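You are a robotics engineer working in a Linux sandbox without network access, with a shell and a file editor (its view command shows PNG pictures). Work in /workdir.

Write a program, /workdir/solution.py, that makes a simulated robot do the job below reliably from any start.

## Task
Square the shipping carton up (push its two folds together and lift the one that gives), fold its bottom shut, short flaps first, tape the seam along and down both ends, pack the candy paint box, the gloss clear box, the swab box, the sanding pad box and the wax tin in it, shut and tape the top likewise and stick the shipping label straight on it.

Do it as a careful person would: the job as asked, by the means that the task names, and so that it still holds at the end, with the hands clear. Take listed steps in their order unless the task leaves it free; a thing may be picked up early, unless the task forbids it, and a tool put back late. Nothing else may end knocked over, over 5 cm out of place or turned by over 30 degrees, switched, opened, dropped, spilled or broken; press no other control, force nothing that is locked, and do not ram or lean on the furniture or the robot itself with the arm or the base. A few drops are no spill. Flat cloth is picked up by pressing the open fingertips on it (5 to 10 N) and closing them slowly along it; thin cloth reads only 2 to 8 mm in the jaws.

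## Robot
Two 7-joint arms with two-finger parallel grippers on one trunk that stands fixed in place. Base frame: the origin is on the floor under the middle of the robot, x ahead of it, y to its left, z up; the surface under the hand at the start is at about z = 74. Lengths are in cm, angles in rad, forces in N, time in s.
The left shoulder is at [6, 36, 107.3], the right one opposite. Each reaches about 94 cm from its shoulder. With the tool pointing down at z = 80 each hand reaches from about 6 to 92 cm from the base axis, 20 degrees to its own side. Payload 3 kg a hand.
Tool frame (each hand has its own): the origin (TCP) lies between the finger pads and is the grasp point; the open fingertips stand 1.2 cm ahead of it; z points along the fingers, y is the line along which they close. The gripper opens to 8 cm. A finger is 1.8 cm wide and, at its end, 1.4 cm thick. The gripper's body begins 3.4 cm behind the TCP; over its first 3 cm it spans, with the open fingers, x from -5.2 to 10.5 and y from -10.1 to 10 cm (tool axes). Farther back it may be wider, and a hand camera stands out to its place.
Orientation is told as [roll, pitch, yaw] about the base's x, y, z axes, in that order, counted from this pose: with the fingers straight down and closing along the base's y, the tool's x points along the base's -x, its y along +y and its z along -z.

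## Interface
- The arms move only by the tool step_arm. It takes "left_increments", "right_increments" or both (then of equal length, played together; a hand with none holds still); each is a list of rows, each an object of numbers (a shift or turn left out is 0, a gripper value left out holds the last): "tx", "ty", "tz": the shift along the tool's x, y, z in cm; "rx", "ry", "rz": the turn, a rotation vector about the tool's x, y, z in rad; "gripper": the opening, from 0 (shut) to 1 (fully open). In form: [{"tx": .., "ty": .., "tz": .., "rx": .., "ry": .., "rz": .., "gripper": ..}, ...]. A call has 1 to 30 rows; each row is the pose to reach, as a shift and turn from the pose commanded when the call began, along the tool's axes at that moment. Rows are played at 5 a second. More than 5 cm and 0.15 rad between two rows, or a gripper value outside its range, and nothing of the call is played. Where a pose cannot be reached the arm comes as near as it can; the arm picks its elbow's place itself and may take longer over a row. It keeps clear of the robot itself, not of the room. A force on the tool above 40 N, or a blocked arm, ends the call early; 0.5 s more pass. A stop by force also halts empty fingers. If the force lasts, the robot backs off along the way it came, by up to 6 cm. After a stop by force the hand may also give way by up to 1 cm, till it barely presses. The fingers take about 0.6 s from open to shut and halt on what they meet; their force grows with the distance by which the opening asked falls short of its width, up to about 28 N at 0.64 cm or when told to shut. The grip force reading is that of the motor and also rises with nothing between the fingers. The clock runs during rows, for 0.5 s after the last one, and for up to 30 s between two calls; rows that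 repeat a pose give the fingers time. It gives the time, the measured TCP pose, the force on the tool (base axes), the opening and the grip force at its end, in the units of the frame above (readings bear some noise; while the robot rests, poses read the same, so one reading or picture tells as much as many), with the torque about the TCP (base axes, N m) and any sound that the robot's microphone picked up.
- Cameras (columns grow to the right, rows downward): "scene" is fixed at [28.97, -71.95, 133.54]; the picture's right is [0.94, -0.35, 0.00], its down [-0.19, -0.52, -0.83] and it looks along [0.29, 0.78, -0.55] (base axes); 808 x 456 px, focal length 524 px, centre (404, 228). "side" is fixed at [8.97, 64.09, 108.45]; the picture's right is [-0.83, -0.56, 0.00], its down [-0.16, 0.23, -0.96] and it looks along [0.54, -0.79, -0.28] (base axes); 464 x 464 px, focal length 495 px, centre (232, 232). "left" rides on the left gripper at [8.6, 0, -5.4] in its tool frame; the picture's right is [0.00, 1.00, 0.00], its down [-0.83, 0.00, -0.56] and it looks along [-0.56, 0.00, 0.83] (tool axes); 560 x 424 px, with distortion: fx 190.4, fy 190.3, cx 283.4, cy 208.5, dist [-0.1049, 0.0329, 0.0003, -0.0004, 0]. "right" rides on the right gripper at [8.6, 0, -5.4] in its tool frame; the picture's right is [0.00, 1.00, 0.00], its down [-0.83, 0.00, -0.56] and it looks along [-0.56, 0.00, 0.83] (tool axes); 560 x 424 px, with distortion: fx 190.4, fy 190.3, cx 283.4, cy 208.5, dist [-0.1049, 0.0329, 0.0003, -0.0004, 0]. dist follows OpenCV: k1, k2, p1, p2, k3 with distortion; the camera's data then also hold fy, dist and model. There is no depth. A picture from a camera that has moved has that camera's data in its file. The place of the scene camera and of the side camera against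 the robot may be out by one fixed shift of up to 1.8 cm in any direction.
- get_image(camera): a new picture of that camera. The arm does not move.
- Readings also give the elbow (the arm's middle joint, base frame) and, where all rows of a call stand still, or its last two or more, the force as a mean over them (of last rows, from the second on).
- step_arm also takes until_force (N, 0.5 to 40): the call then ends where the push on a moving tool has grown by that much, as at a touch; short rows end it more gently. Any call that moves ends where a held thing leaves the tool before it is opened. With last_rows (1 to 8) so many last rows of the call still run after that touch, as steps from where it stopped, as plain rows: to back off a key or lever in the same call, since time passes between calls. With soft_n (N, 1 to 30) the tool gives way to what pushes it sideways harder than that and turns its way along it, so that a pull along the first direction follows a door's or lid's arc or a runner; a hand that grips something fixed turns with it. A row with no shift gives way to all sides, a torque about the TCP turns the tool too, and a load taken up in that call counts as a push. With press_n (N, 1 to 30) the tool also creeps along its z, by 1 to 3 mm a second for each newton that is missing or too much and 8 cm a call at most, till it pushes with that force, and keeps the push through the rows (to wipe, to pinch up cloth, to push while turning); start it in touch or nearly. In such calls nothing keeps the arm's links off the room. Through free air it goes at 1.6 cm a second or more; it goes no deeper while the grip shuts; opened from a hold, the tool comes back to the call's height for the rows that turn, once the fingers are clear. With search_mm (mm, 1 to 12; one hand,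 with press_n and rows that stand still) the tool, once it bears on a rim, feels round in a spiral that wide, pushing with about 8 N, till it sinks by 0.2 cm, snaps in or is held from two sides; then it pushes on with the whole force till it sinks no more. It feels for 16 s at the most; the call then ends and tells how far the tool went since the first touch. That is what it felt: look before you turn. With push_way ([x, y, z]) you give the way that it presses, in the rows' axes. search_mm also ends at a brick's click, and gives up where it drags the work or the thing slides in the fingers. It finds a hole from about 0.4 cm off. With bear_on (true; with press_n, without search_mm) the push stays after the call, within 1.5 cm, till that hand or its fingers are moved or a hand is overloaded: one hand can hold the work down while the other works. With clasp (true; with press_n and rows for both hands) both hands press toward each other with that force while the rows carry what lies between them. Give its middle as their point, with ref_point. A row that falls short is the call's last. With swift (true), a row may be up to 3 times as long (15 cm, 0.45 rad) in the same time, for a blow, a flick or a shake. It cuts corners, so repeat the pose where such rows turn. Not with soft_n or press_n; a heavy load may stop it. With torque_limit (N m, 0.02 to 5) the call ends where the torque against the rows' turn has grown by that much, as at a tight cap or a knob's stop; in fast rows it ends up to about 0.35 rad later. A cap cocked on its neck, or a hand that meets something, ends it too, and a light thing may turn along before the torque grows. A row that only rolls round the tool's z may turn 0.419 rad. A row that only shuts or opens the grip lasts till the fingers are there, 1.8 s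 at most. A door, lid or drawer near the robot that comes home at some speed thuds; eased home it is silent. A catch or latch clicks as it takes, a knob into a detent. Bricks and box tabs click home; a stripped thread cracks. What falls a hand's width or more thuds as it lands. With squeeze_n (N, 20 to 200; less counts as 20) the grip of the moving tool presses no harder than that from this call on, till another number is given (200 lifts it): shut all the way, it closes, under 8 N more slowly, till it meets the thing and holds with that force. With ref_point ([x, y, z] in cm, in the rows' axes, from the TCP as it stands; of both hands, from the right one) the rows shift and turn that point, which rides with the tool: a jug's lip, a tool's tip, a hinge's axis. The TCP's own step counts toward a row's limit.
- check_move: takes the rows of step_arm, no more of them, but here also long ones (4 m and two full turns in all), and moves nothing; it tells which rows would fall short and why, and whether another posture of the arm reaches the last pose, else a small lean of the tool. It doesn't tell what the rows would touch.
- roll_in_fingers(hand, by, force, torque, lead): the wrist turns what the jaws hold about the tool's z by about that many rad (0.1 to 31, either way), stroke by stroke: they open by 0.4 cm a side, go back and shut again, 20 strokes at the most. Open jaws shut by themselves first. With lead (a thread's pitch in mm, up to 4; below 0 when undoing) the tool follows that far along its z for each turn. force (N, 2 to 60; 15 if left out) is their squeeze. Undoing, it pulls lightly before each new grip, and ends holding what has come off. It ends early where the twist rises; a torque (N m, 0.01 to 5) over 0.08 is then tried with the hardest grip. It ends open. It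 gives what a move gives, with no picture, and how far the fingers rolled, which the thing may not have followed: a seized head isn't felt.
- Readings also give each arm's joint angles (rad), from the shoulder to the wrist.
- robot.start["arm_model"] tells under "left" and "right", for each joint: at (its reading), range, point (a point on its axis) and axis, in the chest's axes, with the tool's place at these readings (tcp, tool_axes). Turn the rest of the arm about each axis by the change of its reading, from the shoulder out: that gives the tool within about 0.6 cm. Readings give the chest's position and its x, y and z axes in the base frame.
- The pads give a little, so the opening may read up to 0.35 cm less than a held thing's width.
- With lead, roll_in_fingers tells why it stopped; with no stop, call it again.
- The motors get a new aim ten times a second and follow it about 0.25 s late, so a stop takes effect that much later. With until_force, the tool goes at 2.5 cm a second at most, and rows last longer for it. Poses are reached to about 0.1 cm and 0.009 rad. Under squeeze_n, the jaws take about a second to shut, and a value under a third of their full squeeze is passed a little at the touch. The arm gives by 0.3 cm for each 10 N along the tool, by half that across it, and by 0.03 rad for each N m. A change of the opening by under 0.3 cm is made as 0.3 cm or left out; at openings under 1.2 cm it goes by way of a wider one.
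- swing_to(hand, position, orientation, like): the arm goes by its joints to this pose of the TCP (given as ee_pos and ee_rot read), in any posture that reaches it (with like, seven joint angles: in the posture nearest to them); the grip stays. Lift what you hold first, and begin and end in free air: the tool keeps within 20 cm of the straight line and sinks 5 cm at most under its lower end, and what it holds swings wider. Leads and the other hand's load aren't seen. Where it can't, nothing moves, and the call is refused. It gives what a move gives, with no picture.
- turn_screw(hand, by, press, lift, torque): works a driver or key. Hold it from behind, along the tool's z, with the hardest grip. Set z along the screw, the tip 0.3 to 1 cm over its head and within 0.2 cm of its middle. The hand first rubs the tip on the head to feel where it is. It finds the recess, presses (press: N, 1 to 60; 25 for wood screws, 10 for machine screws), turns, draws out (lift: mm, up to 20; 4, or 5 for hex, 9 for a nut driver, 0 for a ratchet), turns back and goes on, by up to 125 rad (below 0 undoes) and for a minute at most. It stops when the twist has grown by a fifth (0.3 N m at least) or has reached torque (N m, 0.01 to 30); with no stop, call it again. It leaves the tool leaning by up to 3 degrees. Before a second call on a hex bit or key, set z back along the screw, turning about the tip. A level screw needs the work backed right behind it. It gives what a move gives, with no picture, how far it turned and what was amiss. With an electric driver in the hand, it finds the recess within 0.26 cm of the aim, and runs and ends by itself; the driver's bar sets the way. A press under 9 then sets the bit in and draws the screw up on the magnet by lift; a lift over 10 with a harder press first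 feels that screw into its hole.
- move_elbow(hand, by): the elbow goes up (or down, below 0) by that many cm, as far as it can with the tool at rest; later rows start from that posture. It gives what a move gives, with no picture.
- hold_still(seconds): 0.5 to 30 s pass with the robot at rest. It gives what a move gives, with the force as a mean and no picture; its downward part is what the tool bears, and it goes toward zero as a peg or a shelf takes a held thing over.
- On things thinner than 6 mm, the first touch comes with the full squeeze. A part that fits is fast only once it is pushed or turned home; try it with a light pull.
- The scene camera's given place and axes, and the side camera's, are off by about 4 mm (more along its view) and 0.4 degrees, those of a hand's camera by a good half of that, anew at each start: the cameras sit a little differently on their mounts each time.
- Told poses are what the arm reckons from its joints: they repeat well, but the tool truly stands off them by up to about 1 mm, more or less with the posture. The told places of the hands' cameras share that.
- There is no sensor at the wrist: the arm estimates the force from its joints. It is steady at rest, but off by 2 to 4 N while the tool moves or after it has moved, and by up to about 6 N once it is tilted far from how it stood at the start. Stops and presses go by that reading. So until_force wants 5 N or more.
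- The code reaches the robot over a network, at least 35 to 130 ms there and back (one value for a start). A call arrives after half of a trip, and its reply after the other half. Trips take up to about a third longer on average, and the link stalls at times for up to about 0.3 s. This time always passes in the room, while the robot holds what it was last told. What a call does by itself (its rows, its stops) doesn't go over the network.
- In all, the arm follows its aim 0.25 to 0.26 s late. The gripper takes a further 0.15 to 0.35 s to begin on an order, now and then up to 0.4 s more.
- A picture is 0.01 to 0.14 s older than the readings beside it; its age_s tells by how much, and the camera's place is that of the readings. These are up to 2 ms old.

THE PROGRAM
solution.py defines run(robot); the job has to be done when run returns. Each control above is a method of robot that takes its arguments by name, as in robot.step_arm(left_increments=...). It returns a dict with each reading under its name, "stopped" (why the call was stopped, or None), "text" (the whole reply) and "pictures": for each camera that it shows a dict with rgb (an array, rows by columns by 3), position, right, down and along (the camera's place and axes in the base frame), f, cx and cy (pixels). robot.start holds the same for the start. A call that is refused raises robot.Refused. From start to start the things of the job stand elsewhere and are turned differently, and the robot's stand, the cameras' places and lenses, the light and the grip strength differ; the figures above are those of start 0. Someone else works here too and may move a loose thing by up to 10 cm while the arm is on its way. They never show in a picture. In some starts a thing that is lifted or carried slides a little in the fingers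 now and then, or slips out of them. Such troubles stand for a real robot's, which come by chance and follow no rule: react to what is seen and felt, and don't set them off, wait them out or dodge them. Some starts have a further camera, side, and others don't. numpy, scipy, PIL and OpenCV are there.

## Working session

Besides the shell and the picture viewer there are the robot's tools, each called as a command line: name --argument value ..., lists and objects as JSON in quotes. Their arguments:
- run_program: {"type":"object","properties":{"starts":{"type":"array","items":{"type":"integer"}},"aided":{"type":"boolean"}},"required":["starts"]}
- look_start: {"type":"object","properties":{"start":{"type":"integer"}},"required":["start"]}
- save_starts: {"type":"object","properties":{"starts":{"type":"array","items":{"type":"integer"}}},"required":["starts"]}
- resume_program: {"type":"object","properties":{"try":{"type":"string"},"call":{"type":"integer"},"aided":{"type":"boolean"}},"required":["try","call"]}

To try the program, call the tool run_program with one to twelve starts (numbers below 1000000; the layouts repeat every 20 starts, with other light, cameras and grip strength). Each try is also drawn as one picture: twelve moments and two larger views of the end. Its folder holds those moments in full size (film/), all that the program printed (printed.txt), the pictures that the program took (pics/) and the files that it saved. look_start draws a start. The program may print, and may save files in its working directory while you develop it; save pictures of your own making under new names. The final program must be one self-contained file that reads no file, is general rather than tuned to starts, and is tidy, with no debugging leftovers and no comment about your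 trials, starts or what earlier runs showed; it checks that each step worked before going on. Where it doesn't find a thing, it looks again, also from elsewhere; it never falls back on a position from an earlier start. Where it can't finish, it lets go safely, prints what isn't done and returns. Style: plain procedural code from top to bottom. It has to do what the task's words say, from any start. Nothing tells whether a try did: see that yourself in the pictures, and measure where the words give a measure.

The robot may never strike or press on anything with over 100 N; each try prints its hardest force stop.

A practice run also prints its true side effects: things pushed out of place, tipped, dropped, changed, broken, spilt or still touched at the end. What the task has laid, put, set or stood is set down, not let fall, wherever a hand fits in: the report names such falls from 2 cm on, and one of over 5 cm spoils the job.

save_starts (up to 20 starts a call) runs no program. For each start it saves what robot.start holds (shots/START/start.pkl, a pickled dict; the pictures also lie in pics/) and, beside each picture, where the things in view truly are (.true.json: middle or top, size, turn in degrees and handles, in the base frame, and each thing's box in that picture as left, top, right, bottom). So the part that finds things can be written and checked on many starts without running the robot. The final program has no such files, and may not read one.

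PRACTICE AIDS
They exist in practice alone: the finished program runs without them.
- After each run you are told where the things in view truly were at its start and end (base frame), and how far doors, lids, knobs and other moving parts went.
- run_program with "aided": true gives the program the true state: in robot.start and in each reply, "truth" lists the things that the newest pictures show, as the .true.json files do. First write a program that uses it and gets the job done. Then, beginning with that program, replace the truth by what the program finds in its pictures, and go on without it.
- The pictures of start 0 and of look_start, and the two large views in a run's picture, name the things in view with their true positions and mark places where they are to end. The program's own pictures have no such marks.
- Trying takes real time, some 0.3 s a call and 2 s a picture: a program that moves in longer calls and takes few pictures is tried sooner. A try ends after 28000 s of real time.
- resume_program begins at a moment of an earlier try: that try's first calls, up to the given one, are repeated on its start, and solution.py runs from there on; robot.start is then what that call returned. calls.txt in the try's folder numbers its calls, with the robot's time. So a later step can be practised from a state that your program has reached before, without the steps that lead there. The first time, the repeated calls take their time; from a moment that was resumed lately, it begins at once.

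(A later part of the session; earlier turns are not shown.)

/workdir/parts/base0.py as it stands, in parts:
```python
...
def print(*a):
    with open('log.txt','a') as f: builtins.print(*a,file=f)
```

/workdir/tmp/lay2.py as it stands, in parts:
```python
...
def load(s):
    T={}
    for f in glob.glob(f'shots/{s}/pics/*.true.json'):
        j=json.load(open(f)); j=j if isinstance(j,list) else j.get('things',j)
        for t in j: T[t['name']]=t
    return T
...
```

```bash
cd /workdir; cat fin/e_flaps.py fin/f_tape.py
```

```text
# ---------------------------------------------------------------- folding the flaps

def folding(hinge, inward, camera, angle, clear=0.0):
    """The pose of a wide open hand whose one finger pushes a flap, folded inward by angle."""
    along, back = inward * sin(angle) + Z * cos(angle), Z * sin(angle) - inward * cos(angle)
    fingers, sideways = inward * sin(20) - Z * cos(20), inward * cos(20) + Z * sin(20)
    tip = hinge + along * 4.2 + back * (CARD / 2 + 0.7 * abs(sideways @ back) + clear)
    return tip - sideways * 4.7 - fingers * TIP, axes(fingers, camera)


def fold_short_flaps(place, top):
    """Fold both short flaps far into the carton and hold them there, so that they stay level."""
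    across, along, _ = rot(Z, place[2]).T

    def hands(angle, clear=0.0):
        return {hand: folding(at_height(place, top - 0.55) + along * side * HINGE_LONG, -along * side, -across, angle, clear)
                for hand, side in zip(HANDS, (1, -1))}

    follow([raised(hands(0, 2), 12)], grip=8)
    check_carton(HANDS, standing_shape(top, 0, 0), place)
    follow([hands(0, 2)], step=2, until_force=10)
    follow([hands(angle) for angle in np.linspace(0, 149, 26)])
    LOG('short', FF())
    wait(8)
    follow([hands(angle) for angle in np.linspace(149, 55, 10)[1:]])
    follow([raised(hands(55), 14)])


def fold_long_flaps(place, top):
    """Fold both long flaps down and hold them there, so that they stay half shut."""
    across, along, _ = rot(Z, place[2]).T

    def hands(angle, clear=0.0, aside=0.0):
        return {hand: folding(at_height(place, top - 0.2) - across * side * HINGE_SHORT + along * side * aside,
                              across * side, along * side, angle, clear) for hand, side in zip(HANDS, (1, -1))}

    for hand, posture in zip(HANDS, ('at front flap', 'at back flap')):
        travel(hand, raised(hands(0, 2, 20), 12)[hand], posture)
    follow([raised(hands(0, 2, 18), 2)], grip=8)
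    follow([hands(0, 2)], step=2.5)
    shut = follow([hands(angle) for angle in np.linspace(0, 90, 19)], until_force=22, may_stop=True)
    LOG('long', FF())
    if shut:
        wait(8)
        follow([hands(angle) for angle in np.linspace(90, 25, 8)[1:]])
    else:
        follow([hands(25, 1)], step=1)
    follow([raised(hands(25, 0, 18), 2), raised(hands(25, 0, 22), 12)])
    if not shut:
        raise Trouble('the long flaps are blocked')


def fold_flaps(top):
    place, folded, _ = find_standing(top)
    if folded != 'all':
        fold_short_flaps(place, top)
        place, folded, _ = find_standing(top)
    if folded == 'short':
        fold_long_flaps(place, top)
        place, folded, _ = find_standing(top)
    if folded != 'all':
        raise Trouble('the flaps did not stay folded')


# ---------------------------------------------------------------- the tape gun

GUN_HOLD = axes([sin(31), 0, -cos(31)], X)    # the right hand's axes in the gun's frame


def holding_gun(origin, frame):
    """The right hand's pose that puts the gun at this pose."""
    return origin + frame @ GUN_GRIP, frame @ GUN_HOLD


def at_gun(place, above=0.0):
    return holding_gun(at_height(place, GUN_HEIGHT + above), rot(Z, place[2]))


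def rolling(point, along, lean):
    """The right hand's pose with the gun's roller at a point and its handle trailing by lean."""
    forward, to_roll = along * sin(lean) - Z * cos(lean), -along * cos(lean) - Z * sin(lean)
    frame = np.column_stack([forward, to_roll, np.cross(forward, to_roll)])
    return holding_gun(point - frame @ GUN_ROLLER, frame)


def holds_gun():
    return abs(opening('right') - GUN_WIDTH) < 1


def hub_in_fingers():
    """How far the hub of the held gun is seen from where it belongs, along the tool's z and x."""
    view, (tcp, tool) = look('right', 8), measured('right')
    pads = np.column_stack([Z, X, Y])
    view.position, view.frame = (view.position - tcp) @ tool @ pads, (tool @ pads).T @ view.frame
    seen, quality = match([view], 'red', [(face - GUN_GRIP) @ GUN_HOLD @ pads for face in GUN_HUB], (0, 0, 0), 4, 0, 0.5)
    LOG('hub', seen[:2], quality, opening('right'), SLIP())
    return seen if quality > 0.4 else np.full(3, np.inf)


def gun_sits_well():
    return holds_gun() and near(hub_in_fingers(), state.hub, 0.7, 1)


def find_gun():
    """Search the right half of the bench for the gun. Gives its place and its attitude."""
    looks = {(attitude, yaw): gun_looks(attitude, yaw)
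             for attitude in ('hub up', 'hub down', 'on edge') for yaw in (-120, 0, 120)}
    place, (attitude, yaw), _ = find(
        'the tape gun', lambda target, higher: [look_from('right', view_pose(target, -X, 6, 106 + higher))],
        looks, GUN_AREA + [9, -4, 0], 29, 60, 0.33, step=1.5)
    return place + Z * yaw, attitude


def over_gun(place, way, above, camera):
    """Fingers down on the gun's handle, way in front of its middle, the camera to the gun's front (1) or rear (-1)."""
    forward = rot(Z, place[2]) @ X
    return at_height(place, GUN_HEIGHT + 0.5 + above) + forward * way, axes(-Z, camera * forward)


def grip_gun_from_above(place, attitude, way, camera):
    """Gives the place where the gun was gripped."""
    def hover(place):
        return over_gun(place, 5 - 2.6 * camera, 14, camera)

    travel('right', hover(place), 'down', roll=-half_turns(place[2] + 90 * (camera + 1)))
    place = close_in('the tape gun', 'right', hover, *gun_looks(attitude), place, 20, 4.4)
    move('right', over_gun(place, way, 6, camera))
    move('right', over_gun(place, way, -0.7 * (way < 0), camera), step=1.5, until_force=10)
    set_grip('right', 0)
    return place


def carry_gun(place, attitude, goal):
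    """Carry the lying gun low over the bench to a goal, turning it about its middle as far as the wrist allows."""
    turn = np.clip(half_turns(goal[2] - place[2]), -100, 100)
    camera, way = -1 if abs(half_turns(place[2] + turn / 2)) < 90 else 1, 5.5 if attitude == 'hub up' else 3.9
    place = grip_gun_from_above(place, attitude, way, camera)
    middle = at_height(goal, 0) + rot(Z, goal[2]) @ X * 9
    stops = [place] + [middle - rot(Z, yaw) @ X * 9 + Z * yaw for yaw in (place[2], place[2] + turn)]
    if follow([{'right': over_gun(stop, way, 10, camera)} for stop in stops], step=2, turn=0.1, may_stop=True):
        move('right', over_gun(stops[-1], way, -0.2, camera), step=0.8, until_force=12, may_stop=True)
    release_gun()


def ease_gun_over(place):
    """Push the gun that stands on the edge of its roll over on to its side plate."""
    yaw = np.clip(half_turns(place[2]), -165, 135)
    poses = [(at_height(place, TABLE + z) + rot(Z, place[2]) @ [10, aside, 0], rot(Z, yaw) @ DOWN)
             for aside, z in ((6, 24), (6, 7.7), (4.2, 7.7), (0.5, 10.6), (-3, 11), (-3, 24))]
    travel('right', poses[0], 'down', roll=-yaw)
    set_grip('right', 0)
    follow([{'right': pose} for pose in poses[1:-1]], step=1, until_force=10, may_stop=True)
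    move('right', poses[-1], grip=4.4)


def release_gun():
    set_grip('right', 4.4)
    shift('right', Z * 12, step=2, squeeze_n=200)


def over_lane(way, tilt):
    """The pose from which the gun hangs over the lane, with the fingers tilted along it."""
    lane = rot(Z, GUN_LANE[2])
    return at_height(GUN_LANE, GUN_HEIGHT + 30) + lane @ X * way, lane @ rot(Y, -tilt) @ DOWN


def tip_gun_over(direction, turning):
    """Stand the hanging gun on its roller and lay it down. The hand goes up (1) or down (-1) the lane on an arc,
    and turns its fingers down between two angles of it."""
    shift('right', -Z * 16, step=0.5, until_force=6, may_stop=True)
    start, towards = measured('right'), rot(Z, GUN_LANE[2]) @ X * direction
    radius = start[0][2] - GUN_HEIGHT - 0.5
    LOG('touch', start[0], FF())
    follow([{'right': (start[0] + (towards * sin(angle) + Z * (cos(angle) - 1)) * radius,
                       between(start, over_lane(0, 0), np.interp(angle, turning, (0, 1)))[1])}
            for angle in np.linspace(0, 90, 31)[1:]], until_force=22, may_stop=True)
    LOG('laid', measured('right')[0], FF(), opening('right'))
    release_gun()


def flip_gun(place):
    """Lift the gun that lies hub down by the end of its handle, so that it hangs, and lay it down the other way."""
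    grip_gun_from_above(place, 'hub down', -3.6, 1)
    for pose in over_lane(2, -20), over_lane(10, 55):
        move('right', pose, step=1.5, turn=0.06, squeeze_n=20)
        LOG('flip', SLIP(), TR().get('red tape gun', {}).get('tilt'), opening('right'))
    tip_gun_over(-1, (40, 80))


def tidy_gun(rest):
    """See that the gun lies hub up at a place."""
    flipping = GUN_LANE + rot(Z, GUN_LANE[2]) @ X * 9 + Z * 180
    for _ in range(10):
        place, attitude = find_gun()
        if attitude == 'on edge':
            ease_gun_over(place)
        elif attitude == 'hub down' and near(place, flipping, 3, 15):
            flip_gun(place)
        elif attitude == 'hub down':
            carry_gun(place, attitude, flipping)
        elif near(place, rest, 3, 15):
            return place
        else:
            carry_gun(place, attitude, rest)
    raise Trouble('the tape gun could not be put back')


def lay_gun(place):
    """Set the gun down at a place, if it is still in the fingers, and take the hand off it."""
    if holds_gun():
        move('right', at_gun(place, -0.3), step=0.8, until_force=12, may_stop=True)
    release_gun()


def reach_for_gun():
    """Hover over the gun, with the elbow out to the side. Gives the gun's place."""
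    place, attitude = find_gun()
    if attitude != 'hub up' or not near(place, GUN_AREA, 15, 35):
        place = tidy_gun(GUN_AREA)
    swing_elbow()
    travel('right', at_gun(place, 14), 'at gun')
    return close_in('the tape gun', 'right', lambda place: at_gun(place, 8), *gun_looks('hub up'), place, 30, 4.4)


def lift_gun(place):
    """Pick the gun up by the front of its handle. True if it sits well in the fingers."""
    if not move('right', at_gun(place), step=1.5, until_force=10, may_stop=True):
        return False
    set_grip('right', 0)
    state.hub = hub_in_fingers()
    return near(state.hub, np.zeros(3), 1.5, 1) and shift('right', Z * 12, step=1.5, may_stop=True) and gun_sits_well()


def take_gun():
    """Gives the place where the gun lay."""
    rest = place = reach_for_gun()
    for _ in range(4):
        if lift_gun(place):
            return rest
        lay_gun(place)
        park('right')
        place = reach_for_gun()
    raise Trouble('the tape gun could not be held')


def put_gun_back(rest):
    """Bring the gun back from the taping. If it has slid to the end of its handle, it is laid down from there."""
    try:
        if holds_gun() and near(hub_in_fingers(), state.hub, 2.5, 1):
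            travel('right', at_gun(rest, 14), 'at gun', rise=8)
            lay_gun(rest)
        elif holds_gun():
            travel('right', over_lane(-10, 45), 'gun hanging', rise=6)
            tip_gun_over(1, (0, 45))
    except Trouble as trouble:
        if holds_gun():
            raise
        print(f'The tape gun slipped out of the fingers: {trouble}')
    park('right')
    tidy_gun(rest)


# ---------------------------------------------------------------- taping

def hold_flaps(place, top):
    """Hold both long flaps shut at their left end."""
    along = rot(Z, place[2]) @ Y
    spot, holding = at_height(place, top) + along * 9.5, axes(-Z * cos(23) - along * sin(23), along)
    travel('left', tip_at(spot + Z * 14, holding), 'on flaps')
    check_carton(['left'], standing_shape(top, 90, 48), place)
    move('left', tip_at(spot + Z * 7, holding), grip=5.6)
    move('left', tip_at(spot - Z * 0.4, holding), step=1)
    LOG('held', FF())


def run_tape(place, top):
    """Run the tape up the right wall, along the seam and down the left wall."""
    middle, (across, along, _) = at_height(place, top), rot(Z, place[2]).T
    posture = 'taping high' if top == TOP_INVERTED else 'taping low'

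    def gun(way, height, lean):
        return rolling(middle + along * way + Z * height, along, lean)

    def hop(*spots):
        for spot in spots:
            move_exactly('right', gun(*spot), step=1, turn=0.1)

    def pressing(towards, newtons):
        """What press_n has to ask for, the gun being clear, so that the roller presses with so many newtons."""
        return {'towards': towards, 'press': max(1.0, newtons - force('right') @ towards)}

    def roll_on(start, end, towards, press, settle=0):
        state.aim['right'] = gun(*start)
        count = int(max(np.hypot(*np.subtract(end, start)[:2]) / 0.7, abs(end[2] - start[2]) / 3.5)) + 1
        spots = [start] * settle + list(np.linspace(start, end, count + 1)[1:])
        follow([{'right': gun(*spot)} for spot in spots], press_n=float(press),
               push_way=(gun(*np.mean([start, end], axis=0))[1].T @ towards).tolist())
        LOG_ROLL(end, middle, place[2], press)

    travel('right', gun(-18, TOP_INVERTED - top - 3, 42), posture, rise=7)
    if not gun_sits_well():
        raise Trouble('the tape gun slid in the fingers')
    move('right', gun(-15.5, -3.6, 45))
    hop((-14.3, -3.6, 45))
    roll_on((-14.3, -3.6, 45), (-14.3, -0.5, 45), **pressing(along, 10), settle=12)
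    hop((-14.6, 0, 45), (-13.4, 1.8, 30), (-11.4, 1.9, 17))
    down = pressing(-Z, 14)
    roll_on((-11.4, 1.9, 17), (-3, 1.9, 8), **down, settle=8)
    shift('left', Z * 1.5, step=0.5)
    shift('left', along * 3 + Z * 8)
    move('left', (np.array([62.0, 42.0, 112.0]), state.aim['left'][1]))
    spots = np.linspace((-3, 1.9, 8), (11.3, 1.9, -45), 5)
    for start, end in zip(spots, spots[1:]):
        roll_on(start, end, **down)
    hop((11.5, 2.6, -45), (14.1, 1.6, -60), (14.4, -0.9, -72))

    holding, corner = axes(-Z - across / 2, across), middle + along * 9 + across * 6
    travel('left', tip_at(corner + across * 10 + along * 6 + Z * 8, holding), 'over gun')
    move('left', tip_at(corner + Z * 2, holding), grip=0)
    move('left', tip_at(corner - Z * 0.5, holding), step=0.5)
    roll_on((14.4, -0.9, -72), (14.4, -4.6, -72), **pressing(-along, 10), settle=10)
    hop((14.8, -4.6, -72), (14.6, -4.6, -36))
    roll_on((14.6, -4.6, -36), (14.6, -4.65, -36), **pressing(-along, 7), settle=10)    # the blade cuts the tape
    hop((15.2, -4.6, -40))
    shift('left', Z * 3)
    shift('left', across * 10 + along * 6 + Z * 6)
    park('left')
    follow([{'right': gun(*spot)} for spot in np.linspace((16, 6, -40), (-19, 6, 0), 6)], step=3)


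def tape_seam(top):
    place = find_standing(top)[0]
    park('right')
    hold_flaps(place, top)
    rest = take_gun()
    try:
        run_tape(place, top)
    except Trouble:
        back_off('left')
        park('left')
        shift('right', Z * 12, step=1, may_stop=True)
        raise
    finally:
        put_gun_back(rest)
    place, _, views = find_standing(top)
    if min(tape_along(views, place, top)) < TAPE_SHOWS:
        raise Trouble('the tape does not cover the seam and both ends')
```

```bash
cd /workdir; cat fin/g_pack.py fin/h_label.py fin/i_run.py fin/dev.py parts/am.py | cut -c1-400; cat fin/t2.py; cat sum.py logs.sh lg.sh calls.sh pk.py; cat tmp/sub.py tmp/ld.py
```

```text
# ---------------------------------------------------------------- packing

def is_packed(good, carton):
    """Look into the carton from above it for one of the goods."""
    way, over, base = good.stowed[:3]
    length, width, _ = good.size
    aim = at_height(carton, 0) + rot(Z, carton[2]) @ [over, way, 0] + Z * carton[2]
    place, quality = match([look('left')], good.colour, good_shape(good, FLOOR + max(base, 0)), aim, 4, 30 * (length > width))
    LOG_FIT(good.name, 'packed', {'packed': (place, quality)})
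    return quality > 0.25


def pack(good):
    """Take one of the goods from above and set it down at its place in the carton."""
    length, width, height = good.size
    way, over, base, hand_over, tilt = good.stowed
    side = 1 if over >= 0 else -1
    off_centre, depth = hand_over - over, min(1.2, height - 1.7)
    shape, turns = good_shape(good, BOARD), length > width

    def taking(place, above=0.0):
        forward = rot(Z, place[2]) @ X
        return at_height(place, BOARD + height - depth + above) + forward * off_centre, axes(-Z, -side * forward)

    def setting(share, above):
        across, along, _ = rot(Z, carton[2]).T
        lean = rot(across, tilt * share)
        foot = (at_height(carton, FLOOR + base + above + width / 2 * abs(sin(tilt * share)))
                + along * way * share + across * (over + (side * 2.65 - hand_over) * (1 - share)))
        return foot + lean @ (across * off_centre + Z * (height - depth)), lean @ axes(-Z, -side * across)

    def views_of(target, higher):
        return [look_from('left', view_pose(target, -X, 10, 100 + higher))]

    def check_hold():
        LOG('hold', opening('left'))
        if not width - 0.55 < opening('left') < width + 0.15:
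            raise Trouble(f'the {good.name} is not in the fingers')

    carton = find_standing(TOP_UPRIGHT)[0]
    place = find('the ' + good.name, views_of, {'good': (good.colour, shape)}, GOODS_AREA, 24, 90 * turns, 0.4)[0]
    lowest = -90 if side > 0 else -30                # the wrist's range
    place[2] = (place[2] - lowest) % 180 + lowest if turns else carton[2] - 90
    travel('left', taking(place, 20), 'down', roll=place[2] + 90 * (side - 1))
    place = close_in('the ' + good.name, 'left', lambda place: taking(place, 6), good.colour, shape, place, 45 * turns,
                     width + 2.4)
    move('left', taking(place), step=1.5, until_force=10)
    if not near(match([look('left')], good.colour, shape, place, 3, 20 * turns, 0.5)[0], place, 0.8, 6):
        raise Trouble(f'the {good.name} has been moved')
    above_board, above_carton = ((at_height(position, 99), turn) for position, turn in (taking(place), setting(0, 0)))
    try:
        set_grip('left', 0)
        check_hold()
        shift('left', Z * 3, step=1.5)
        move('left', above_board)
        check_hold()
        move('left', above_carton)
        check_hold()
        move('left', setting(0, 7.5 - base / 2), step=2, until_force=10)
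    except Trouble:
        if opening('left') > width - 0.55 and state.aim['left'][0][2] > taking(place, 1)[0][2]:
            follow([{'left': shifted(state.aim['left'], Z * (99 - state.aim['left'][0][2]))}, {'left': above_board}])
            move('left', taking(place), step=1.5, until_force=8, may_stop=True)
        set_grip('left', width + 2.4)
        raise
    follow([{'left': setting(1, above)} for above in (4.2 - base / 2, 0.5, 0.05)], step=0.8, until_force=8, may_stop=True)
    LOG('set', FF())
    set_grip('left', width + 0.5)
    shift('left', -state.aim['left'][1][:, 2] * 2.5, step=1)
    move('left', setting(0, 7.5 - base / 2), step=2)
    move('left', above_carton)
    if not is_packed(good, carton):
        raise Trouble(f'the {good.name} is not in the carton')


# ---------------------------------------------------------------- the label

def pinching(forward, pitch):
    """Fingers that point forward and down by pitch, one above the other."""
    return axes(forward * cos(pitch) - Z * sin(pitch), np.cross(forward, Z))


def at_label(place, ahead, above):
    """The right hand's pose at the free end of the label on its feeder."""
    forward = rot(Z, place[2]) @ X
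    return at_height(place, LABEL_HEIGHT + above) + forward * (ahead - LABEL / 2), pinching(forward, 36)


def take_label():
    """Pinch the label's free end and peel it off the feeder."""
    shape = label_shape(LABEL_HEIGHT)
    place = find('the label', lambda target, higher: [look_from('right', view_pose(target, -X, 8, 100 + higher))],
                 {'label': ('white', shape)}, LABEL_AREA, 13, 45, 0.4)[0]
    travel('right', at_label(place, -8, 10), 'at label', rise=5)
    place = close_in('the label', 'right', lambda place: at_label(place, -5, 6), 'white', shape, place, 30, 4.4)
    move('right', at_label(place, -3, 0.6), step=2)
    move('right', at_label(place, 0.9, 0.6), step=0.8, until_force=10)
    move('right', at_label(place, 1, 1.1), grip=1.6, step=0.2)
    set_grip('right', 0)
    follow([{'right': at_label(place, ahead, above)} for ahead, above in ((-3, 5.1), (-5, 15.1))], step=0.6)
    if match([look('right')], 'white', shape, place, 2, 15)[1] > 0.4:
        set_grip('right', 4.4)
        raise Trouble('the label stayed on the feeder')


def stick_label():
    """Lay the label down beside the seam, free end first, and press it on."""
    place = find_standing(TOP_UPRIGHT)[0]
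    across, along, _ = rot(Z, place[2]).T
    end = at_height(place, TOP_UPRIGHT) + along * 3.3 - across * 4.3

    def laying(slope, above=0.0):
        return end + (LABEL - 1) * (Z * sin(slope) - along * cos(slope)) + Z * above, pinching(along, 40)

    take_label()
    travel('right', laying(50, 5), 'labelling')
    LOG_LABEL('over', place, look('left'))
    follow([{'right': laying(50, 0.8)}] + [{'right': laying(slope)} for slope in np.linspace(46, 12.5, 8)], step=0.5)
    LOG_LABEL('laid', place)
    pressing = axes(-Z * cos(23) - along * sin(23), along)
    travel('left', tip_at(end + along * 2 + Z * 10, pressing), 'on flaps')
    move('left', tip_at(end - along * 2 + Z * 1.5, pressing), grip=2.8)
    move('left', tip_at(end - along * 2 + Z * 0.1, pressing), step=0.4)
    set_grip('right', 0.8)
    shift('right', -along * 3 + Z * 0.6, step=0.3)
    shift('right', -along * 12 + Z * 10)
    LOG_LABEL('free', place)
    for way in 1.2, 4.2, 7.2, 10.2:
        shift('left', Z * 1.5)
        move('left', tip_at(end - along * way + Z * 1.2, pressing))
        move('left', tip_at(end - along * way + Z * 0.05, pressing), step=0.4)
        LOG('dab', FF())
    shift('left', Z * 3)
    shift('left', Z * 12 + along * 20)
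    place, _, views = find_standing(TOP_UPRIGHT)
    label, quality = match(views, 'white', label_shape(TOP_UPRIGHT), place + Z * 90, 10, 30)
    LOG('label', label - place, quality)
    LOG_LABEL('end', place)
    if quality < 0.3 or abs(label[2] - place[2] - 90) > 8:
        raise Trouble('the label is not straight on the carton')


# ---------------------------------------------------------------- the job

STEPS = [('square the carton up', square_up),
         ('stand it on its top flaps', stand_up),
         ('fold the bottom shut', fold_flaps, TOP_INVERTED),
         ('tape the bottom', tape_seam, TOP_INVERTED),
         ('turn the carton over', turn_over),
         *[('pack the ' + good.name, pack, good) for good in GOODS],
         ('fold the top shut', fold_flaps, TOP_UPRIGHT),
         ('tape the top', tape_seam, TOP_UPRIGHT),
         ('stick the label on', stick_label)]


def attempt(name, step, *arguments):
    """Run a step, and after trouble clear the hands and run it again. True if it worked."""
    for _ in range(6):
        try:
            LOG_STEP(name)
            step(*arguments)
            return True
        except (Trouble, state.robot.Refused) as trouble:
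            print(f'Trouble while trying to {name}: {trouble}')
            LOG_TROUBLE(trouble)
        try:
            for hand in HANDS:
                back_off(hand)
            for hand in HANDS:
                park(hand)
        except Trouble as trouble:
            print(f'Trouble while clearing the hands: {trouble}')
    return False


def run(robot):
    state.robot, state.last, state.arms = robot, robot.start, robot.start['arm_model']
    state.aim = {hand: measured(hand) for hand in HANDS}
    state.grey = {hand: grey_of(robot.start['pictures'][hand]) for hand in HANDS}
    state.bias = np.zeros(3)
    for done, step in enumerate(STEPS):
        if not attempt(*step):
            print('Not done: ' + '; '.join(name for name, *_ in STEPS[done:]) + '.')
            return
    print('The carton is packed, taped and labelled.')

import builtins, pickle, traceback
def LOG(*a):
    with open('log.txt','a') as f: builtins.print(*[np.round(np.array(x,float),2).tolist() if isinstance(x,(np.ndarray,float,np.floating)) else x for x in a],file=f)
state.truth,state.heard,state.count,state.known,state.tag=[], '', 0, {}, ''
def NOTE(truth):
    if truth is None: return
    state.truth=truth
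def TR(): return {t['name']:t for t in state.truth}
def LOG_HEARD(reply):
    NOTE(reply.get('truth'))
    state.heard += ' '.join(line[7:] for line in reply['text'].split('\n') if line.startswith('heard'))
def look(hand, width=None):
    r=state.robot.get_image(camera=hand); NOTE(r.get('truth')); picture=r['pictures'][hand]; state.count+=1
    pickle.dump(dict(pic=picture,truth=r.get('truth'),tool=measured(hand),hand=hand,grey=state.grey[hand],width=width or opening(hand)),open(f'v{state.count:03d}_{state.tag}_{hand}.pkl','wb'))
    return view_from(picture, state.grey[hand], width or opening(hand))
def SHOT(cam='scene'):
    r=state.robot.get_image(camera=cam); NOTE(r.get('truth')); return r['pictures'][cam]
def QQ(h): return np.round(state.last[h+'_joint angles'],2).tolist()
def FF(): return f"L{state.last['left_wrist_force']} R{state.last['right_wrist_force']}".replace(' ','').replace('R',' R')
def THETA(): return [t['now'] if 'back' not in n else round(180-t['now'],1) for n,t in TR().items() if n.endswith('wall')][:1]
def FLAPS():
    return ' '.join(f"{n[16:].replace(' flap','').replace('bottom','B').replace('top','T').replace('front','f').replace('back','b').replace('left','l').replace('right','r').replace(' ','')}={t['now']:.0f}" for n,t in sorted(TR().items()) if 'flap' in n)
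def TRUE_PLACE(name):
    T=TR()
    if 'carton' in name:
        W={n.split()[2]:np.array(t['centre']) for n,t in T.items() if n.endswith('wall')}; c=T.get('shipping carton')
        if 'left' in W and 'right' in W and THETA()[0]>80:
            d=W['left']-W['right']; d*=np.sign(d[1]); return np.r_[((W['left']+W['right'])/2)[:2],np.degrees(np.arctan2(-d[0],d[1]))]
        if c and c['foot_top_z'][1]<75: return np.r_[(np.array(c['centre'])+rot(Z,c['yaw'])@X*8.5)[:2],c['yaw']+90]
        if c and 'back' in W: return np.r_[((W['back']+c['centre'])/2)[:2],(c['yaw']+180)%180-90]
        return None
    for n,t in T.items():
        if n.endswith(name.replace('the ','')):
            return np.r_[(t['handles'][0] if 'gun' in n else t['centre'])[:2],t['yaw']+(90 if 'label' in n else 0)]
def ERR(name,place):
    t=TRUE_PLACE(name)
    if t is None: return ''
    e=place-t; e[2]=0 if 'tin' in name else (e[2]+90)%180-90
    return f'err {np.round(e,1).tolist()}'.replace(', ',',')
def LOG_FIT(name,best,fits):
    LOG(f' v{state.count}',name[-12:],best,str(np.round(fits[best][0],1).tolist()).replace(' ',''),'q',' '.join(f'{q:.2f}'[1:] for _,q in fits.values()),ERR(name,fits[best][0]),*([THETA(),FLAPS()] if 'carton' in name and state.truth else []))
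def LOG_HOVER(tag,hands,faces,place,colour='card'):
    V=[look(h) for h in hands]; a,qa=match(V,colour,faces,place,1,2); b,qb=match(V,colour,faces,place,12,20)
    LOG(f' v{state.count} hover',tag,np.round(a-place,1),round(float(qa),2),np.round(b-place,1),round(float(qb),2))
def LOG_AT(good,shape,place,turns):
    a,qa=match([look('left')],good.colour,shape,place,3,20*turns,.5); LOG(f' v{state.count} at',np.round(a-place,1),round(float(qa),2),ERR(good.name,place))
def LOG_STEP(name):
    state.tag=name.replace('the ','').replace(' ','')[:9]; LOG('##',name,state.last['time_s'],'call',getattr(state,'calls',''),state.heard); state.heard=''
def LOG_TROUBLE(e):
    LOG('EXC',' < '.join(f'{f.name}:{f.line[:50]}' for f in traceback.extract_tb(e.__traceback__)[::-1][:4]),repr(e))
    LOG('   ',state.last['time_s'],*[f"{h} {state.last[h+'_ee_pos']} {QQ(h)} w{opening(h)}" for h in HANDS],FF(),state.heard)
def WHERE(middle,yaw):
    p,R=measured('right'); return rot(Z,yaw).T@(p+R@GUN_HOLD.T@(GUN_ROLLER-GUN_GRIP)-middle)
def SLIP():
    g=TR().get('red tape gun')
    if not g: return ''
    p,R=measured('right'); return np.round(GUN_HOLD@R.T@(np.array(g['centre'])-p)+GUN_GRIP-[9.38,1.69,0],1)
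def LOG_ROLL(end,middle,yaw,press):
    LOG(' roll',np.round(WHERE(middle,yaw),1),round(press,1),np.round(rot(Z,yaw).T@force('right'),0),state.heard.replace('rip, ','').replace('rip',''),SLIP(),MARGIN('right')); state.heard=''
def MARGIN(h):
    lo,hi=np.transpose(state.arms[h]['range']); q=np.array(state.last[h+'_joint angles']); m=np.minimum(q-lo,hi-q); return f'q{m.argmin()+1}:{m.min():.2f}'
def LOG_LABEL(tag,place,*a):
    SHOT(); t=TR().get('shipping label')
    LOG(' label',tag,t and f"{np.round(rot(Z,place[2]).T@(np.array(t['centre'])-at_height(place,TOP_UPRIGHT)),1).tolist()} yaw {t['yaw']-place[2]:.1f} tilt {t['tilt']} z {t['foot_top_z']}",FF())
def INIT(robot):
    state.robot,state.last=robot,robot.start
    state.arms=robot.start.get('arm_model',ARM0); state.aim={h:measured(h) for h in HANDS}
    state.bias=np.zeros(3)
    state.grey={h:grey_of(robot.get_image(camera=h)['pictures'][h]) for h in HANDS}
def STEPS_FROM(robot,first,last=99):
    INIT(robot)
    for step in STEPS[first:last]:
        if not attempt(*step): break
main=JOB=run
def run(robot):
    try: main(robot)
    except Exception as e: LOG_TROUBLE(e); LOG(traceback.format_exc()[-600:])
    LOG('## end',state.last['time_s'])
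def LOG_MATCH(colour,d,q):
    import sys
    if sys._getframe(2).f_code.co_name in ('pack','take_label'): LOG(' match',colour,np.round(d,1),round(float(q),2))
ARM0={'left': {'at': [0.0946, 0.06178, 0.02758, 2.21116, -0.00244, 0.869, 0.12462], 'range': [[-2.86234, 2.86234], [-1.72788, 1.72788], [-2.86234, 2.86234], [0.10472, 3.03687], [-2.86234, 2.86234], [-0.57596, 3.12414], [-3.64774, 2.07694]], 'point': [[6.0, 36.0, 0.0], [6.0, 36.0, 0.0], [7.94, 35.82, 31.54], [16.12, 34.81, 31.03], [50.5, 30.55, 12.53], [50.5, 30.55, 12.53], [59.23, 29.47, 1.83]], '
def GUN(tag):
    look('right'); g=TR().get('red tape gun'); LOG('gun',tag,state.last['time_s'],g and (g['centre'],g['yaw'],g['tilt']),state.heard); state.heard=''
def main(robot):
    INIT(robot); park('left'); park('right')
    along=rot(Z,10)@Y
    for lean in 45,30:
        rest=take_gun(); GUN('taken')
        travel('right', rolling(np.array([54,-28,90.]),along,42), 'taping high', rise=7)
        move('right', rolling(np.array([50,-36,79 if lean==45 else 88]),along,lean))
        set_grip('right',4); wait(2); GUN('dropped')
        shift('right',Z*10)
        try: put_gun_back(rest); GUN('back')
        except Trouble as e: LOG(e); return
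#!/usr/bin/env python3
# short digest of the last N runs
import sys,glob,re,os
n=int(sys.argv[1]) if len(sys.argv)>1 else 1
runs=sorted(glob.glob('/workdir/runs/*'),key=lambda d:(int(d.split('/')[-1].split('_')[0]),d))[-n:]
num=lambda s:[float(x) for x in re.findall(r'-?\d+\.?\d*(?:e-?\d+)?',s)]
for d in runs:
    print('==',d.split('/')[-1]); step=''; shown=''
    if not os.path.exists(d+'/log.txt'): print(open(d+'/printed.txt').read()[-900:]); continue
    def P(s):
        global shown
        print((f'[{step}] ' if shown!=step else '  ')+s.strip().replace(', ',',')[:int(os.environ.get('W',170))]); shown=step
    L=open(d+'/log.txt').read().split('\n')
    for k,l in enumerate(L):
        if l.startswith('## '):
            heard=l.split('call')[-1].strip() if 'call' in l else ''
            if re.sub('snap|rip|[, ]','',heard): P('heard '+heard)
            step=re.sub(r'the ','',l[3:].split(' call')[0])
            if l.startswith('## end'): print('  '+l)
        elif l.startswith('EXC'): P('EXC '+' < '.join(x.split(':')[0].strip() for x in l[4:].split(' < '))+' '+l[l.find('Trouble(',l.rfind(' < ')):][-110:] if 'Trouble' in l else l[-200:])
        elif l.startswith('!! refused'):
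            if ' 1 [' not in l: P(l)
        elif l.startswith('!!'): P(l)
        elif re.match(r' v\d+ .* q ',l):
            q=sorted(num(l.split(' q ')[1].split('err')[0].split('[')[0].replace('.','0.').replace('00.','0.')),reverse=True)
            e=num(l.split('err')[1].split(']')[0]) if 'err' in l else [0,0,0]
            lim=.33 if 'carton' in l else .45
            if q[0]<lim or max(abs(e[0]),abs(e[1]))>.65 or abs(e[2])>2.2: P(l)
        elif l.startswith('hub'):
            v=num(l)
            if len(v)<7 or max(map(abs,v[-3:]))>.45 or v[2]<.6: P(l)
        elif l.startswith(' roll'):
            v=num(l.split(' q')[0].split(']')[-2]); m=float(l.split(':')[-1])
            if (len(v)==3 and max(map(abs,v))>.5) or m<.1: P(l)
        elif l.startswith(' hover') or l.startswith(' match'):
            v=num(l)
            if 'white' in l:
                if v[-1]>.25: P(l)
            elif max(abs(v[0]),abs(v[1]))>(1 if 'hover' in l else .4) or v[-1]<.33: P(l)
        elif l.startswith('tape shows'):
            v=num(l); m=min([max(a,b) for a,b in zip(v[:7],v[9:16])]+[v[7],v[17]])
            if 'tape' in step and m<.2: P(l)
        elif l.startswith(' label end'): P(l.split(' L[')[0])
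        elif l.startswith('Traceback') or 'Error' in l: P(l)
    pr=[x for x in open(d+'/printed.txt').read().split('\n') if x.strip()]
    print('  >',pr[-1][:100] if pr else '')
#!/bin/bash
cd /workdir; for d in $(ls -d runs/* | sort -V | tail -${1:-1}); do echo "== $d"; sed 's/, /,/g' $d/log.txt | grep -Ev "${X:-^$}" | cut -c1-${W:-200}; grep -v '^$' $d/printed.txt | tail -${P:-2} | cut -c1-200; done
#!/bin/bash
# lg.sh run from-regex to-regex
sed 's/, /,/g' /workdir/runs/$1/log.txt | sed -n "/$2/,/$3/p" | grep -Ev "${X:-^$}" | cut -c1-${W:-170} | head -${N:-40}
#!/bin/bash
awk -v a=$2 -v b=$3 '$2>=a && $2<=b {k=($4=="step_arm"?"S":$4=="swing_to"?"W":$4=="get_image"?"I":"H"); if(n++%8==0) printf "\n#%s@%s:",$1,$2; printf " %s%.1f",k,$2-p} {p=$2} END{print ""}' /workdir/runs/$1/calls.txt
#!/usr/bin/env python3
# pk.py x0 y0 x1 y1 zoom run:n ...
import pickle,glob,cv2,sys,numpy as np
x0,y0,x1,y1=map(int,sys.argv[1:5]); z=float(sys.argv[5]); ims=[]
for a in sys.argv[6:]:
    r,n=a.split(':'); f=glob.glob(f'/workdir/runs/{r}*/v{int(n):03d}_*.pkl')[0]
    i=cv2.resize(pickle.load(open(f,'rb'))['pic']['rgb'][y0:y1,x0:x1],None,fx=z,fy=z,interpolation=cv2.INTER_CUBIC).copy()
    cv2.putText(i,a,(4,14),0,.5,(255,255,0),1); ims.append(i)
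per=max(1,1400//ims[0].shape[1])
while len(ims)%per and len(ims)>per: ims.append(0*ims[0])
cv2.imwrite('/workdir/tmp/o.png',np.vstack([np.hstack(ims[k:k+per]) for k in range(0,len(ims),per)])[:,:,::-1])
def sub(f,a,b):
    f='/workdir/fin/'+f; s=open(f).read(); assert s.count(a)==1,(f,s.count(a),a); open(f,'w').write(s.replace(a,b))
def cut(f,a,z,b):
    f='/workdir/fin/'+f; s=open(f).read(); i=s.index(a); j=s.index(z,i) if z else len(s); open(f,'w').write(s[:i]+b+s[j:])
# load fin parts as a module for offline use
import glob,sys,types,pickle,numpy as np
sys.path.insert(0,'/workdir'); sys.path.insert(0,'/workdir/tmp')
src=''.join(open(f).read() for f in sorted(glob.glob('/workdir/fin/[a-y]_*.py')))
exec(compile(src,'fin','exec'))
import kin
np.set_printoptions(precision=2,suppress=True,linewidth=200)
def dls(h,p,R,q,it=8):
    m=kin.M[h]; lo,hi=m['rng'].T; q=np.array(q,float)
    for k in range(it):
        a,B,P,A=kin.fk(h,q); e=np.r_[(p-a)/100,Rotation.from_matrix(R@B.T).as_rotvec()]
        if k and np.linalg.norm(e)<1e-4: break
        J=np.vstack([np.cross(A,a-P).T/100,A.T]); d=J.T@np.linalg.inv(J@J.T+1e-6*np.eye(6))@e
        q=np.clip(q+d*min(1,.3/np.abs(d).max()),lo,hi)
    return q,np.linalg.norm(e)
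def LOG(*a): print(*a)
```

```bash
cd /workdir; ls shots/0 shots/0/pics; python3 - <<'E'
import json,glob
for s in range(20):
    T={}
    for f in glob.glob(f'shots/{s}/pics/*.true.json'):
        d=json.load(open(f)); d=d if isinstance(d,list) else d.get('things',d)
        for t in d: T[t['name']]=t
    if s==0:
        for n,t in T.items():
            if 'carton' not in n: print(n,{k:v for k,v in t.items() if k in('centre','size','yaw','foot_top_z')})
    o=[]
    for n,t in T.items():
        if any(k in n for k in('label','board','gun','tray','mat')): o.append(f"{n[-12:]} {t['centre'][:2]} {t['yaw']}")
    print(s,' | '.join(sorted(o)))
E
```

```text
shots/0:
pics
start.pkl

shots/0/pics:
000_left.json
000_left.png
000_left.true.json
000_right.json
000_right.png
000_right.true.json
000_scene.json
000_scene.png
000_scene.true.json
000_side.json
000_side.png
000_side.true.json
candy paint box {'centre': [42.0, 25.0, 76.7], 'size': [10.4, 4.0, 3.8], 'yaw': 0.0, 'foot_top_z': [74.8, 78.6]}
gloss clear box {'centre': [58.0, 24.9, 76.7], 'size': [10.4, 4.0, 3.8], 'yaw': 0.0, 'foot_top_z': [74.8, 78.6]}
swab box {'centre': [40.4, 15.0, 75.9], 'size': [8.0, 4.5, 2.2], 'yaw': 0.0, 'foot_top_z': [74.8, 77.0]}
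sanding pad box {'centre': [51.7, 15.0, 76.3], 'size': [7.4, 5.2, 3.0], 'yaw': 0.0, 'foot_top_z': [74.8, 77.8]}
wax tin {'centre': [62.1, 14.9, 76.1], 'size': [5.2, 5.2, 2.6], 'yaw': -90.0, 'foot_top_z': [74.8, 77.4]}
shipping label {'centre': [68.5, -29.9, 81.5], 'size': [7.6, 11.4, 0.0], 'yaw': -95.0, 'foot_top_z': [81.4, 81.6]}
goods board {'centre': [51.0, 19.5, 74.4], 'size': [18.0, 31.0, 0.8], 'yaw': -90.0, 'foot_top_z': [74.0, 74.8]}
label feeder {'centre': [71.1, -30.1, 77.7], 'size': [12.0, 11.8, 7.5], 'yaw': -95.0, 'foot_top_z': [74.0, 81.5]}
0 goods board [51.0, 19.5] -90.0 | ipping label [68.5, -29.9] -95.0 | label feeder [71.1, -30.1] -95.0
1 goods board [51.7, 19.2] -91.0 | ipping label [71.4, -27.0] -104.0 | label feeder [74.0, -27.7] -104.0 | red tape gun [50.5, -44.4] -1.0
2 goods board [51.0, 19.7] -101.0 | ipping label [69.0, -29.8] -84.0
3 goods board [48.3, 19.0] -83.0 | ipping label [67.9, -29.1] -97.0
4 goods board [48.8, 19.6] -104.0 | ipping label [69.7, -26.8] -96.0 | label feeder [72.3, -27.1] -96.0 | red tape gun [48.9, -44.9] 6.0
5 goods board [51.7, 19.6] -90.0 | ipping label [69.6, -28.5] -98.0 | label feeder [72.2, -28.9] -98.0
6 goods board [50.7, 18.5] -87.0 | ipping label [68.8, -28.1] -102.0 | label feeder [71.3, -28.6] -102.0
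7 goods board [47.6, 19.1] -87.0 | ipping label [68.6, -29.7] -75.0 | label feeder [71.1, -29.0] -75.0 | red tape gun [50.7, -47.5] -2.0
8 ipping label [71.5, -27.8] -78.0 | label feeder [74.0, -27.3] -78.0 | red tape gun [50.0, -45.2] 11.0
9 goods board [47.8, 19.3] -88.0 | ipping label [69.8, -27.3] -103.0 | label feeder [72.3, -27.9] -103.0 | red tape gun [50.5, -44.7] 4.0
10 goods board [50.1, 18.9] -97.0 | ipping label [66.9, -27.2] -95.0 | label feeder [69.5, -27.5] -95.0 | red tape gun [51.0, -46.0] -6.0
11 goods board [49.3, 19.1] -82.0 | ipping label [68.3, -27.9] -104.0 | label feeder [70.9, -28.5] -104.0
12 goods board [48.2, 20.0] -88.0 | ipping label [68.6, -28.7] -83.0 | label feeder [71.2, -28.3] -83.0 | red tape gun [50.1, -45.5] 4.0
13 ipping label [69.0, -28.0] -90.0
14 goods board [49.6, 19.5] -90.0 | ipping label [69.0, -28.0] -90.0 | label feeder [71.6, -28.0] -90.0
15 ipping label [69.0, -28.0] -90.0 | label feeder [71.6, -28.0] -90.0 | red tape gun [50.6, -46.0] 5.0
16 goods board [49.6, 19.5] -90.0 | ipping label [69.0, -28.0] -90.0
17 goods board [49.6, 19.5] -90.0 | ipping label [69.0, -28.0] -90.0
18 goods board [49.6, 19.5] -90.0 | ipping label [69.0, -28.0] -90.0 | label feeder [71.6, -28.0] -90.0 | red tape gun [50.6, -46.0] 5.0
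19 goods board [49.6, 19.5] -90.0 | ipping label [69.0, -28.0] -90.0 | label feeder [71.6, -28.0] -90.0 | red tape gun [50.6, -46.0] 5.0
```

```bash
cd /workdir; ls runs | tail -7; for s in 4 5; do W=150 N=32 ./lg.sh $(ls runs | grep "^070" | grep "_$s$\|start$s$" | head -1) "## stick" "## end"; done
```

```text
069_start1
070_start0
070_start1
070_start2
070_start4
070_start5
070_start6
## stick the label on 1081.4 call  
 v98 the carton all [50.5,-10.2,10.1] q .24 .28 .44 err [-0.1,-0.0,0.2] [89.1] bT=90 fT=90 lT=90 rB=90 rT=90
 v99 the label label [69.7,-27.0,-6.0] q .72 err [-0.0,-0.2,-0.0]
!! stopped in row 2 (right hand): the force on the tool passed its limit at 40 N (the readings are from after the stop); the commanded pose is now the
EXC follow:raise Trouble('a move ended early: ' + (stop or 'o < move:return follow([{hand: pose}],**options) < close_in:move(hand,hover(place),grip=gr
    1100.9 left [42.2,0.15,113.04] [0.41,-0.16,0.35,2.09,0.06,1.21,-0.12] w6.02 right [58.12,-25.92,88.87] [-0.44,0.24,0.64,2.44,-2.49,0.54,1.04] w4.3
## stick the label on 1114.0 call  
 v101 the carton all [50.5,-10.2,10.0] q .25 .28 .44 err [-0.1,0.0,0.1] [89.1] bT=90 fT=90 lT=90 rB=90 rT=90
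 v102 the label label [69.7,-27.0,-5.8] q .75 err [-0.0,-0.2,0.2]
 v103 the label near [69.3,-26.9,-5.8] q .61 err [-0.4,-0.1,0.2]
 match white [2.6,-0.2,-0.5] 0.2
 label over [-3.5,1.0,8.2] yaw -2.1 tilt 51 z [88.4,97.1] L[-0.4,-0.4,1.6] R[-0.1,1.6,-0.9]
 label laid [-3.5,-1.0,1.0] yaw -2.1 tilt 1 z [84.4,86.5] L[-0.3,-0.5,1.5] R[-1.1,-0.3,5.8]
 label free [-3.5,-1.3,0.0] yaw -2.1 tilt 0 z [84.5,84.5] L[0.2,-1.2,6.0] R[-0.2,1.7,-1.8]
dab L[-1.6,0.0,8.1] R[-0.2,1.8,-1.8]
dab L[0.3,-2.7,7.8] R[-0.5,1.6,0.0]
dab L[-1.6,1.2,7.3] R[-0.5,2.3,-0.8]
dab L[-1.5,1.4,9.0] R[-0.4,2.4,-0.5]
 v107 the carton all [53.7,-10.1,7.5] q .18 .21 .36 err [-0.1,0.0,0.2] [89.1] bT=90 fT=90 lB=90 lT=90 rB=90 rT=90
label [-6.47,-2.03,90.26] 0.62
 label end [-6.6,-1.1,0.0] yaw 0.4 tilt 0 z [84.5,84.5] L[0.1,-0.7,0.3] R[1.0,0.9,-1.5]
## end 1213.5
## stick the label on 1097.7 call  
 v100 the carton all [51.1,-11.3,9.8] q .23 .26 .41 err [0.2,-0.2,0.1] [90.7] bT=90 fT=90 lT=90 rB=90 rT=90
 v101 the label label [69.6,-28.5,-8.4] q .70 err [-0.0,-0.0,-0.4]
 v102 the label near [69.7,-28.6,-8.4] q .66 err [0.1,-0.1,-0.4]
 match white [2.5,-0.9,0.5] 0.19
 label over [-3.8,0.6,8.5] yaw -2.0 tilt 52 z [88.6,97.3] L[-0.1,1.6,-0.9] R[-0.1,0.5,-0.5]
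 label laid [-3.8,-1.3,1.2] yaw -2.0 tilt 2 z [84.4,87.0] L[-0.1,1.6,-0.8] R[1.8,1.8,9.5]
 label free [-3.7,-1.6,0.1] yaw -2.0 tilt 0 z [84.5,84.7] L[-0.4,1.3,6.3] R[1.2,1.9,0.2]
dab L[-2.7,2.9,9.2] R[1.2,1.9,0.6]
dab L[-1.4,1.4,7.0] R[1.5,1.4,0.5]
dab L[-1.8,2.4,7.9] R[1.2,1.3,-0.2]
dab L[-1.8,1.5,8.6] R[-0.1,1.1,-0.1]
 v106 the carton all [53.8,-11.1,9.3] q .17 .20 .33 err [0.0,-0.2,-0.6] [90.7] bT=90 fT=90 lT=90 rB=90 rT=90
label [-5.88,-2.72,88.43] 0.61
 label end [-6.3,-1.4,0.0] yaw -1.5 tilt 0 z [84.5,84.5] L[0.1,0.9,0.4] R[1.6,0.7,-0.4]
## end 1197.6
```

```bash
cd /workdir; cat > tmp/wh.py <<'E'
import pickle,glob,sys,numpy as np
r=sys.argv[1]
for n in range(int(sys.argv[2]),int(sys.argv[3])+1):
    f=glob.glob(f'/workdir/runs/{r}*/v{n:03d}_*.pkl')
    if not f: continue
    d=pickle.load(open(f[0],'rb')); T={t['name']:t for t in d['truth'] or []}
    print(n,d['hand'],np.round(d['tool'][0],1),[(k[-12:],t['centre'],t['yaw']) for k,t in T.items() if any(k.endswith(a) for a in sys.argv[4:])])
E
python3 tmp/wh.py 070_start5 99 106 "right wall" "back wall"; python3 tmp/wh.py 070_start4 100 107 "right wall" "back wall"; ./pk.py 0 0 560 424 1.2 070_start5:102 070_start5:103
```

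```text
Traceback (most recent call last):
  File "/workdir/tmp/wh.py", line 7, in <module>
    print(n,d['hand'],np.round(d['tool'][0],1),[(k[-12:],t['centre'],t['yaw']) for k,t in T.items() if any(k.endswith(a) for a in sys.argv[4:])])
                                                                     ~^^^^^^^
KeyError: 'yaw'
Traceback (most recent call last):
  File "/workdir/tmp/wh.py", line 7, in <module>
    print(n,d['hand'],np.round(d['tool'][0],1),[(k[-12:],t['centre'],t['yaw']) for k,t in T.items() if any(k.endswith(a) for a in sys.argv[4:])])
                                                                     ~^^^^^^^
KeyError: 'yaw'
```

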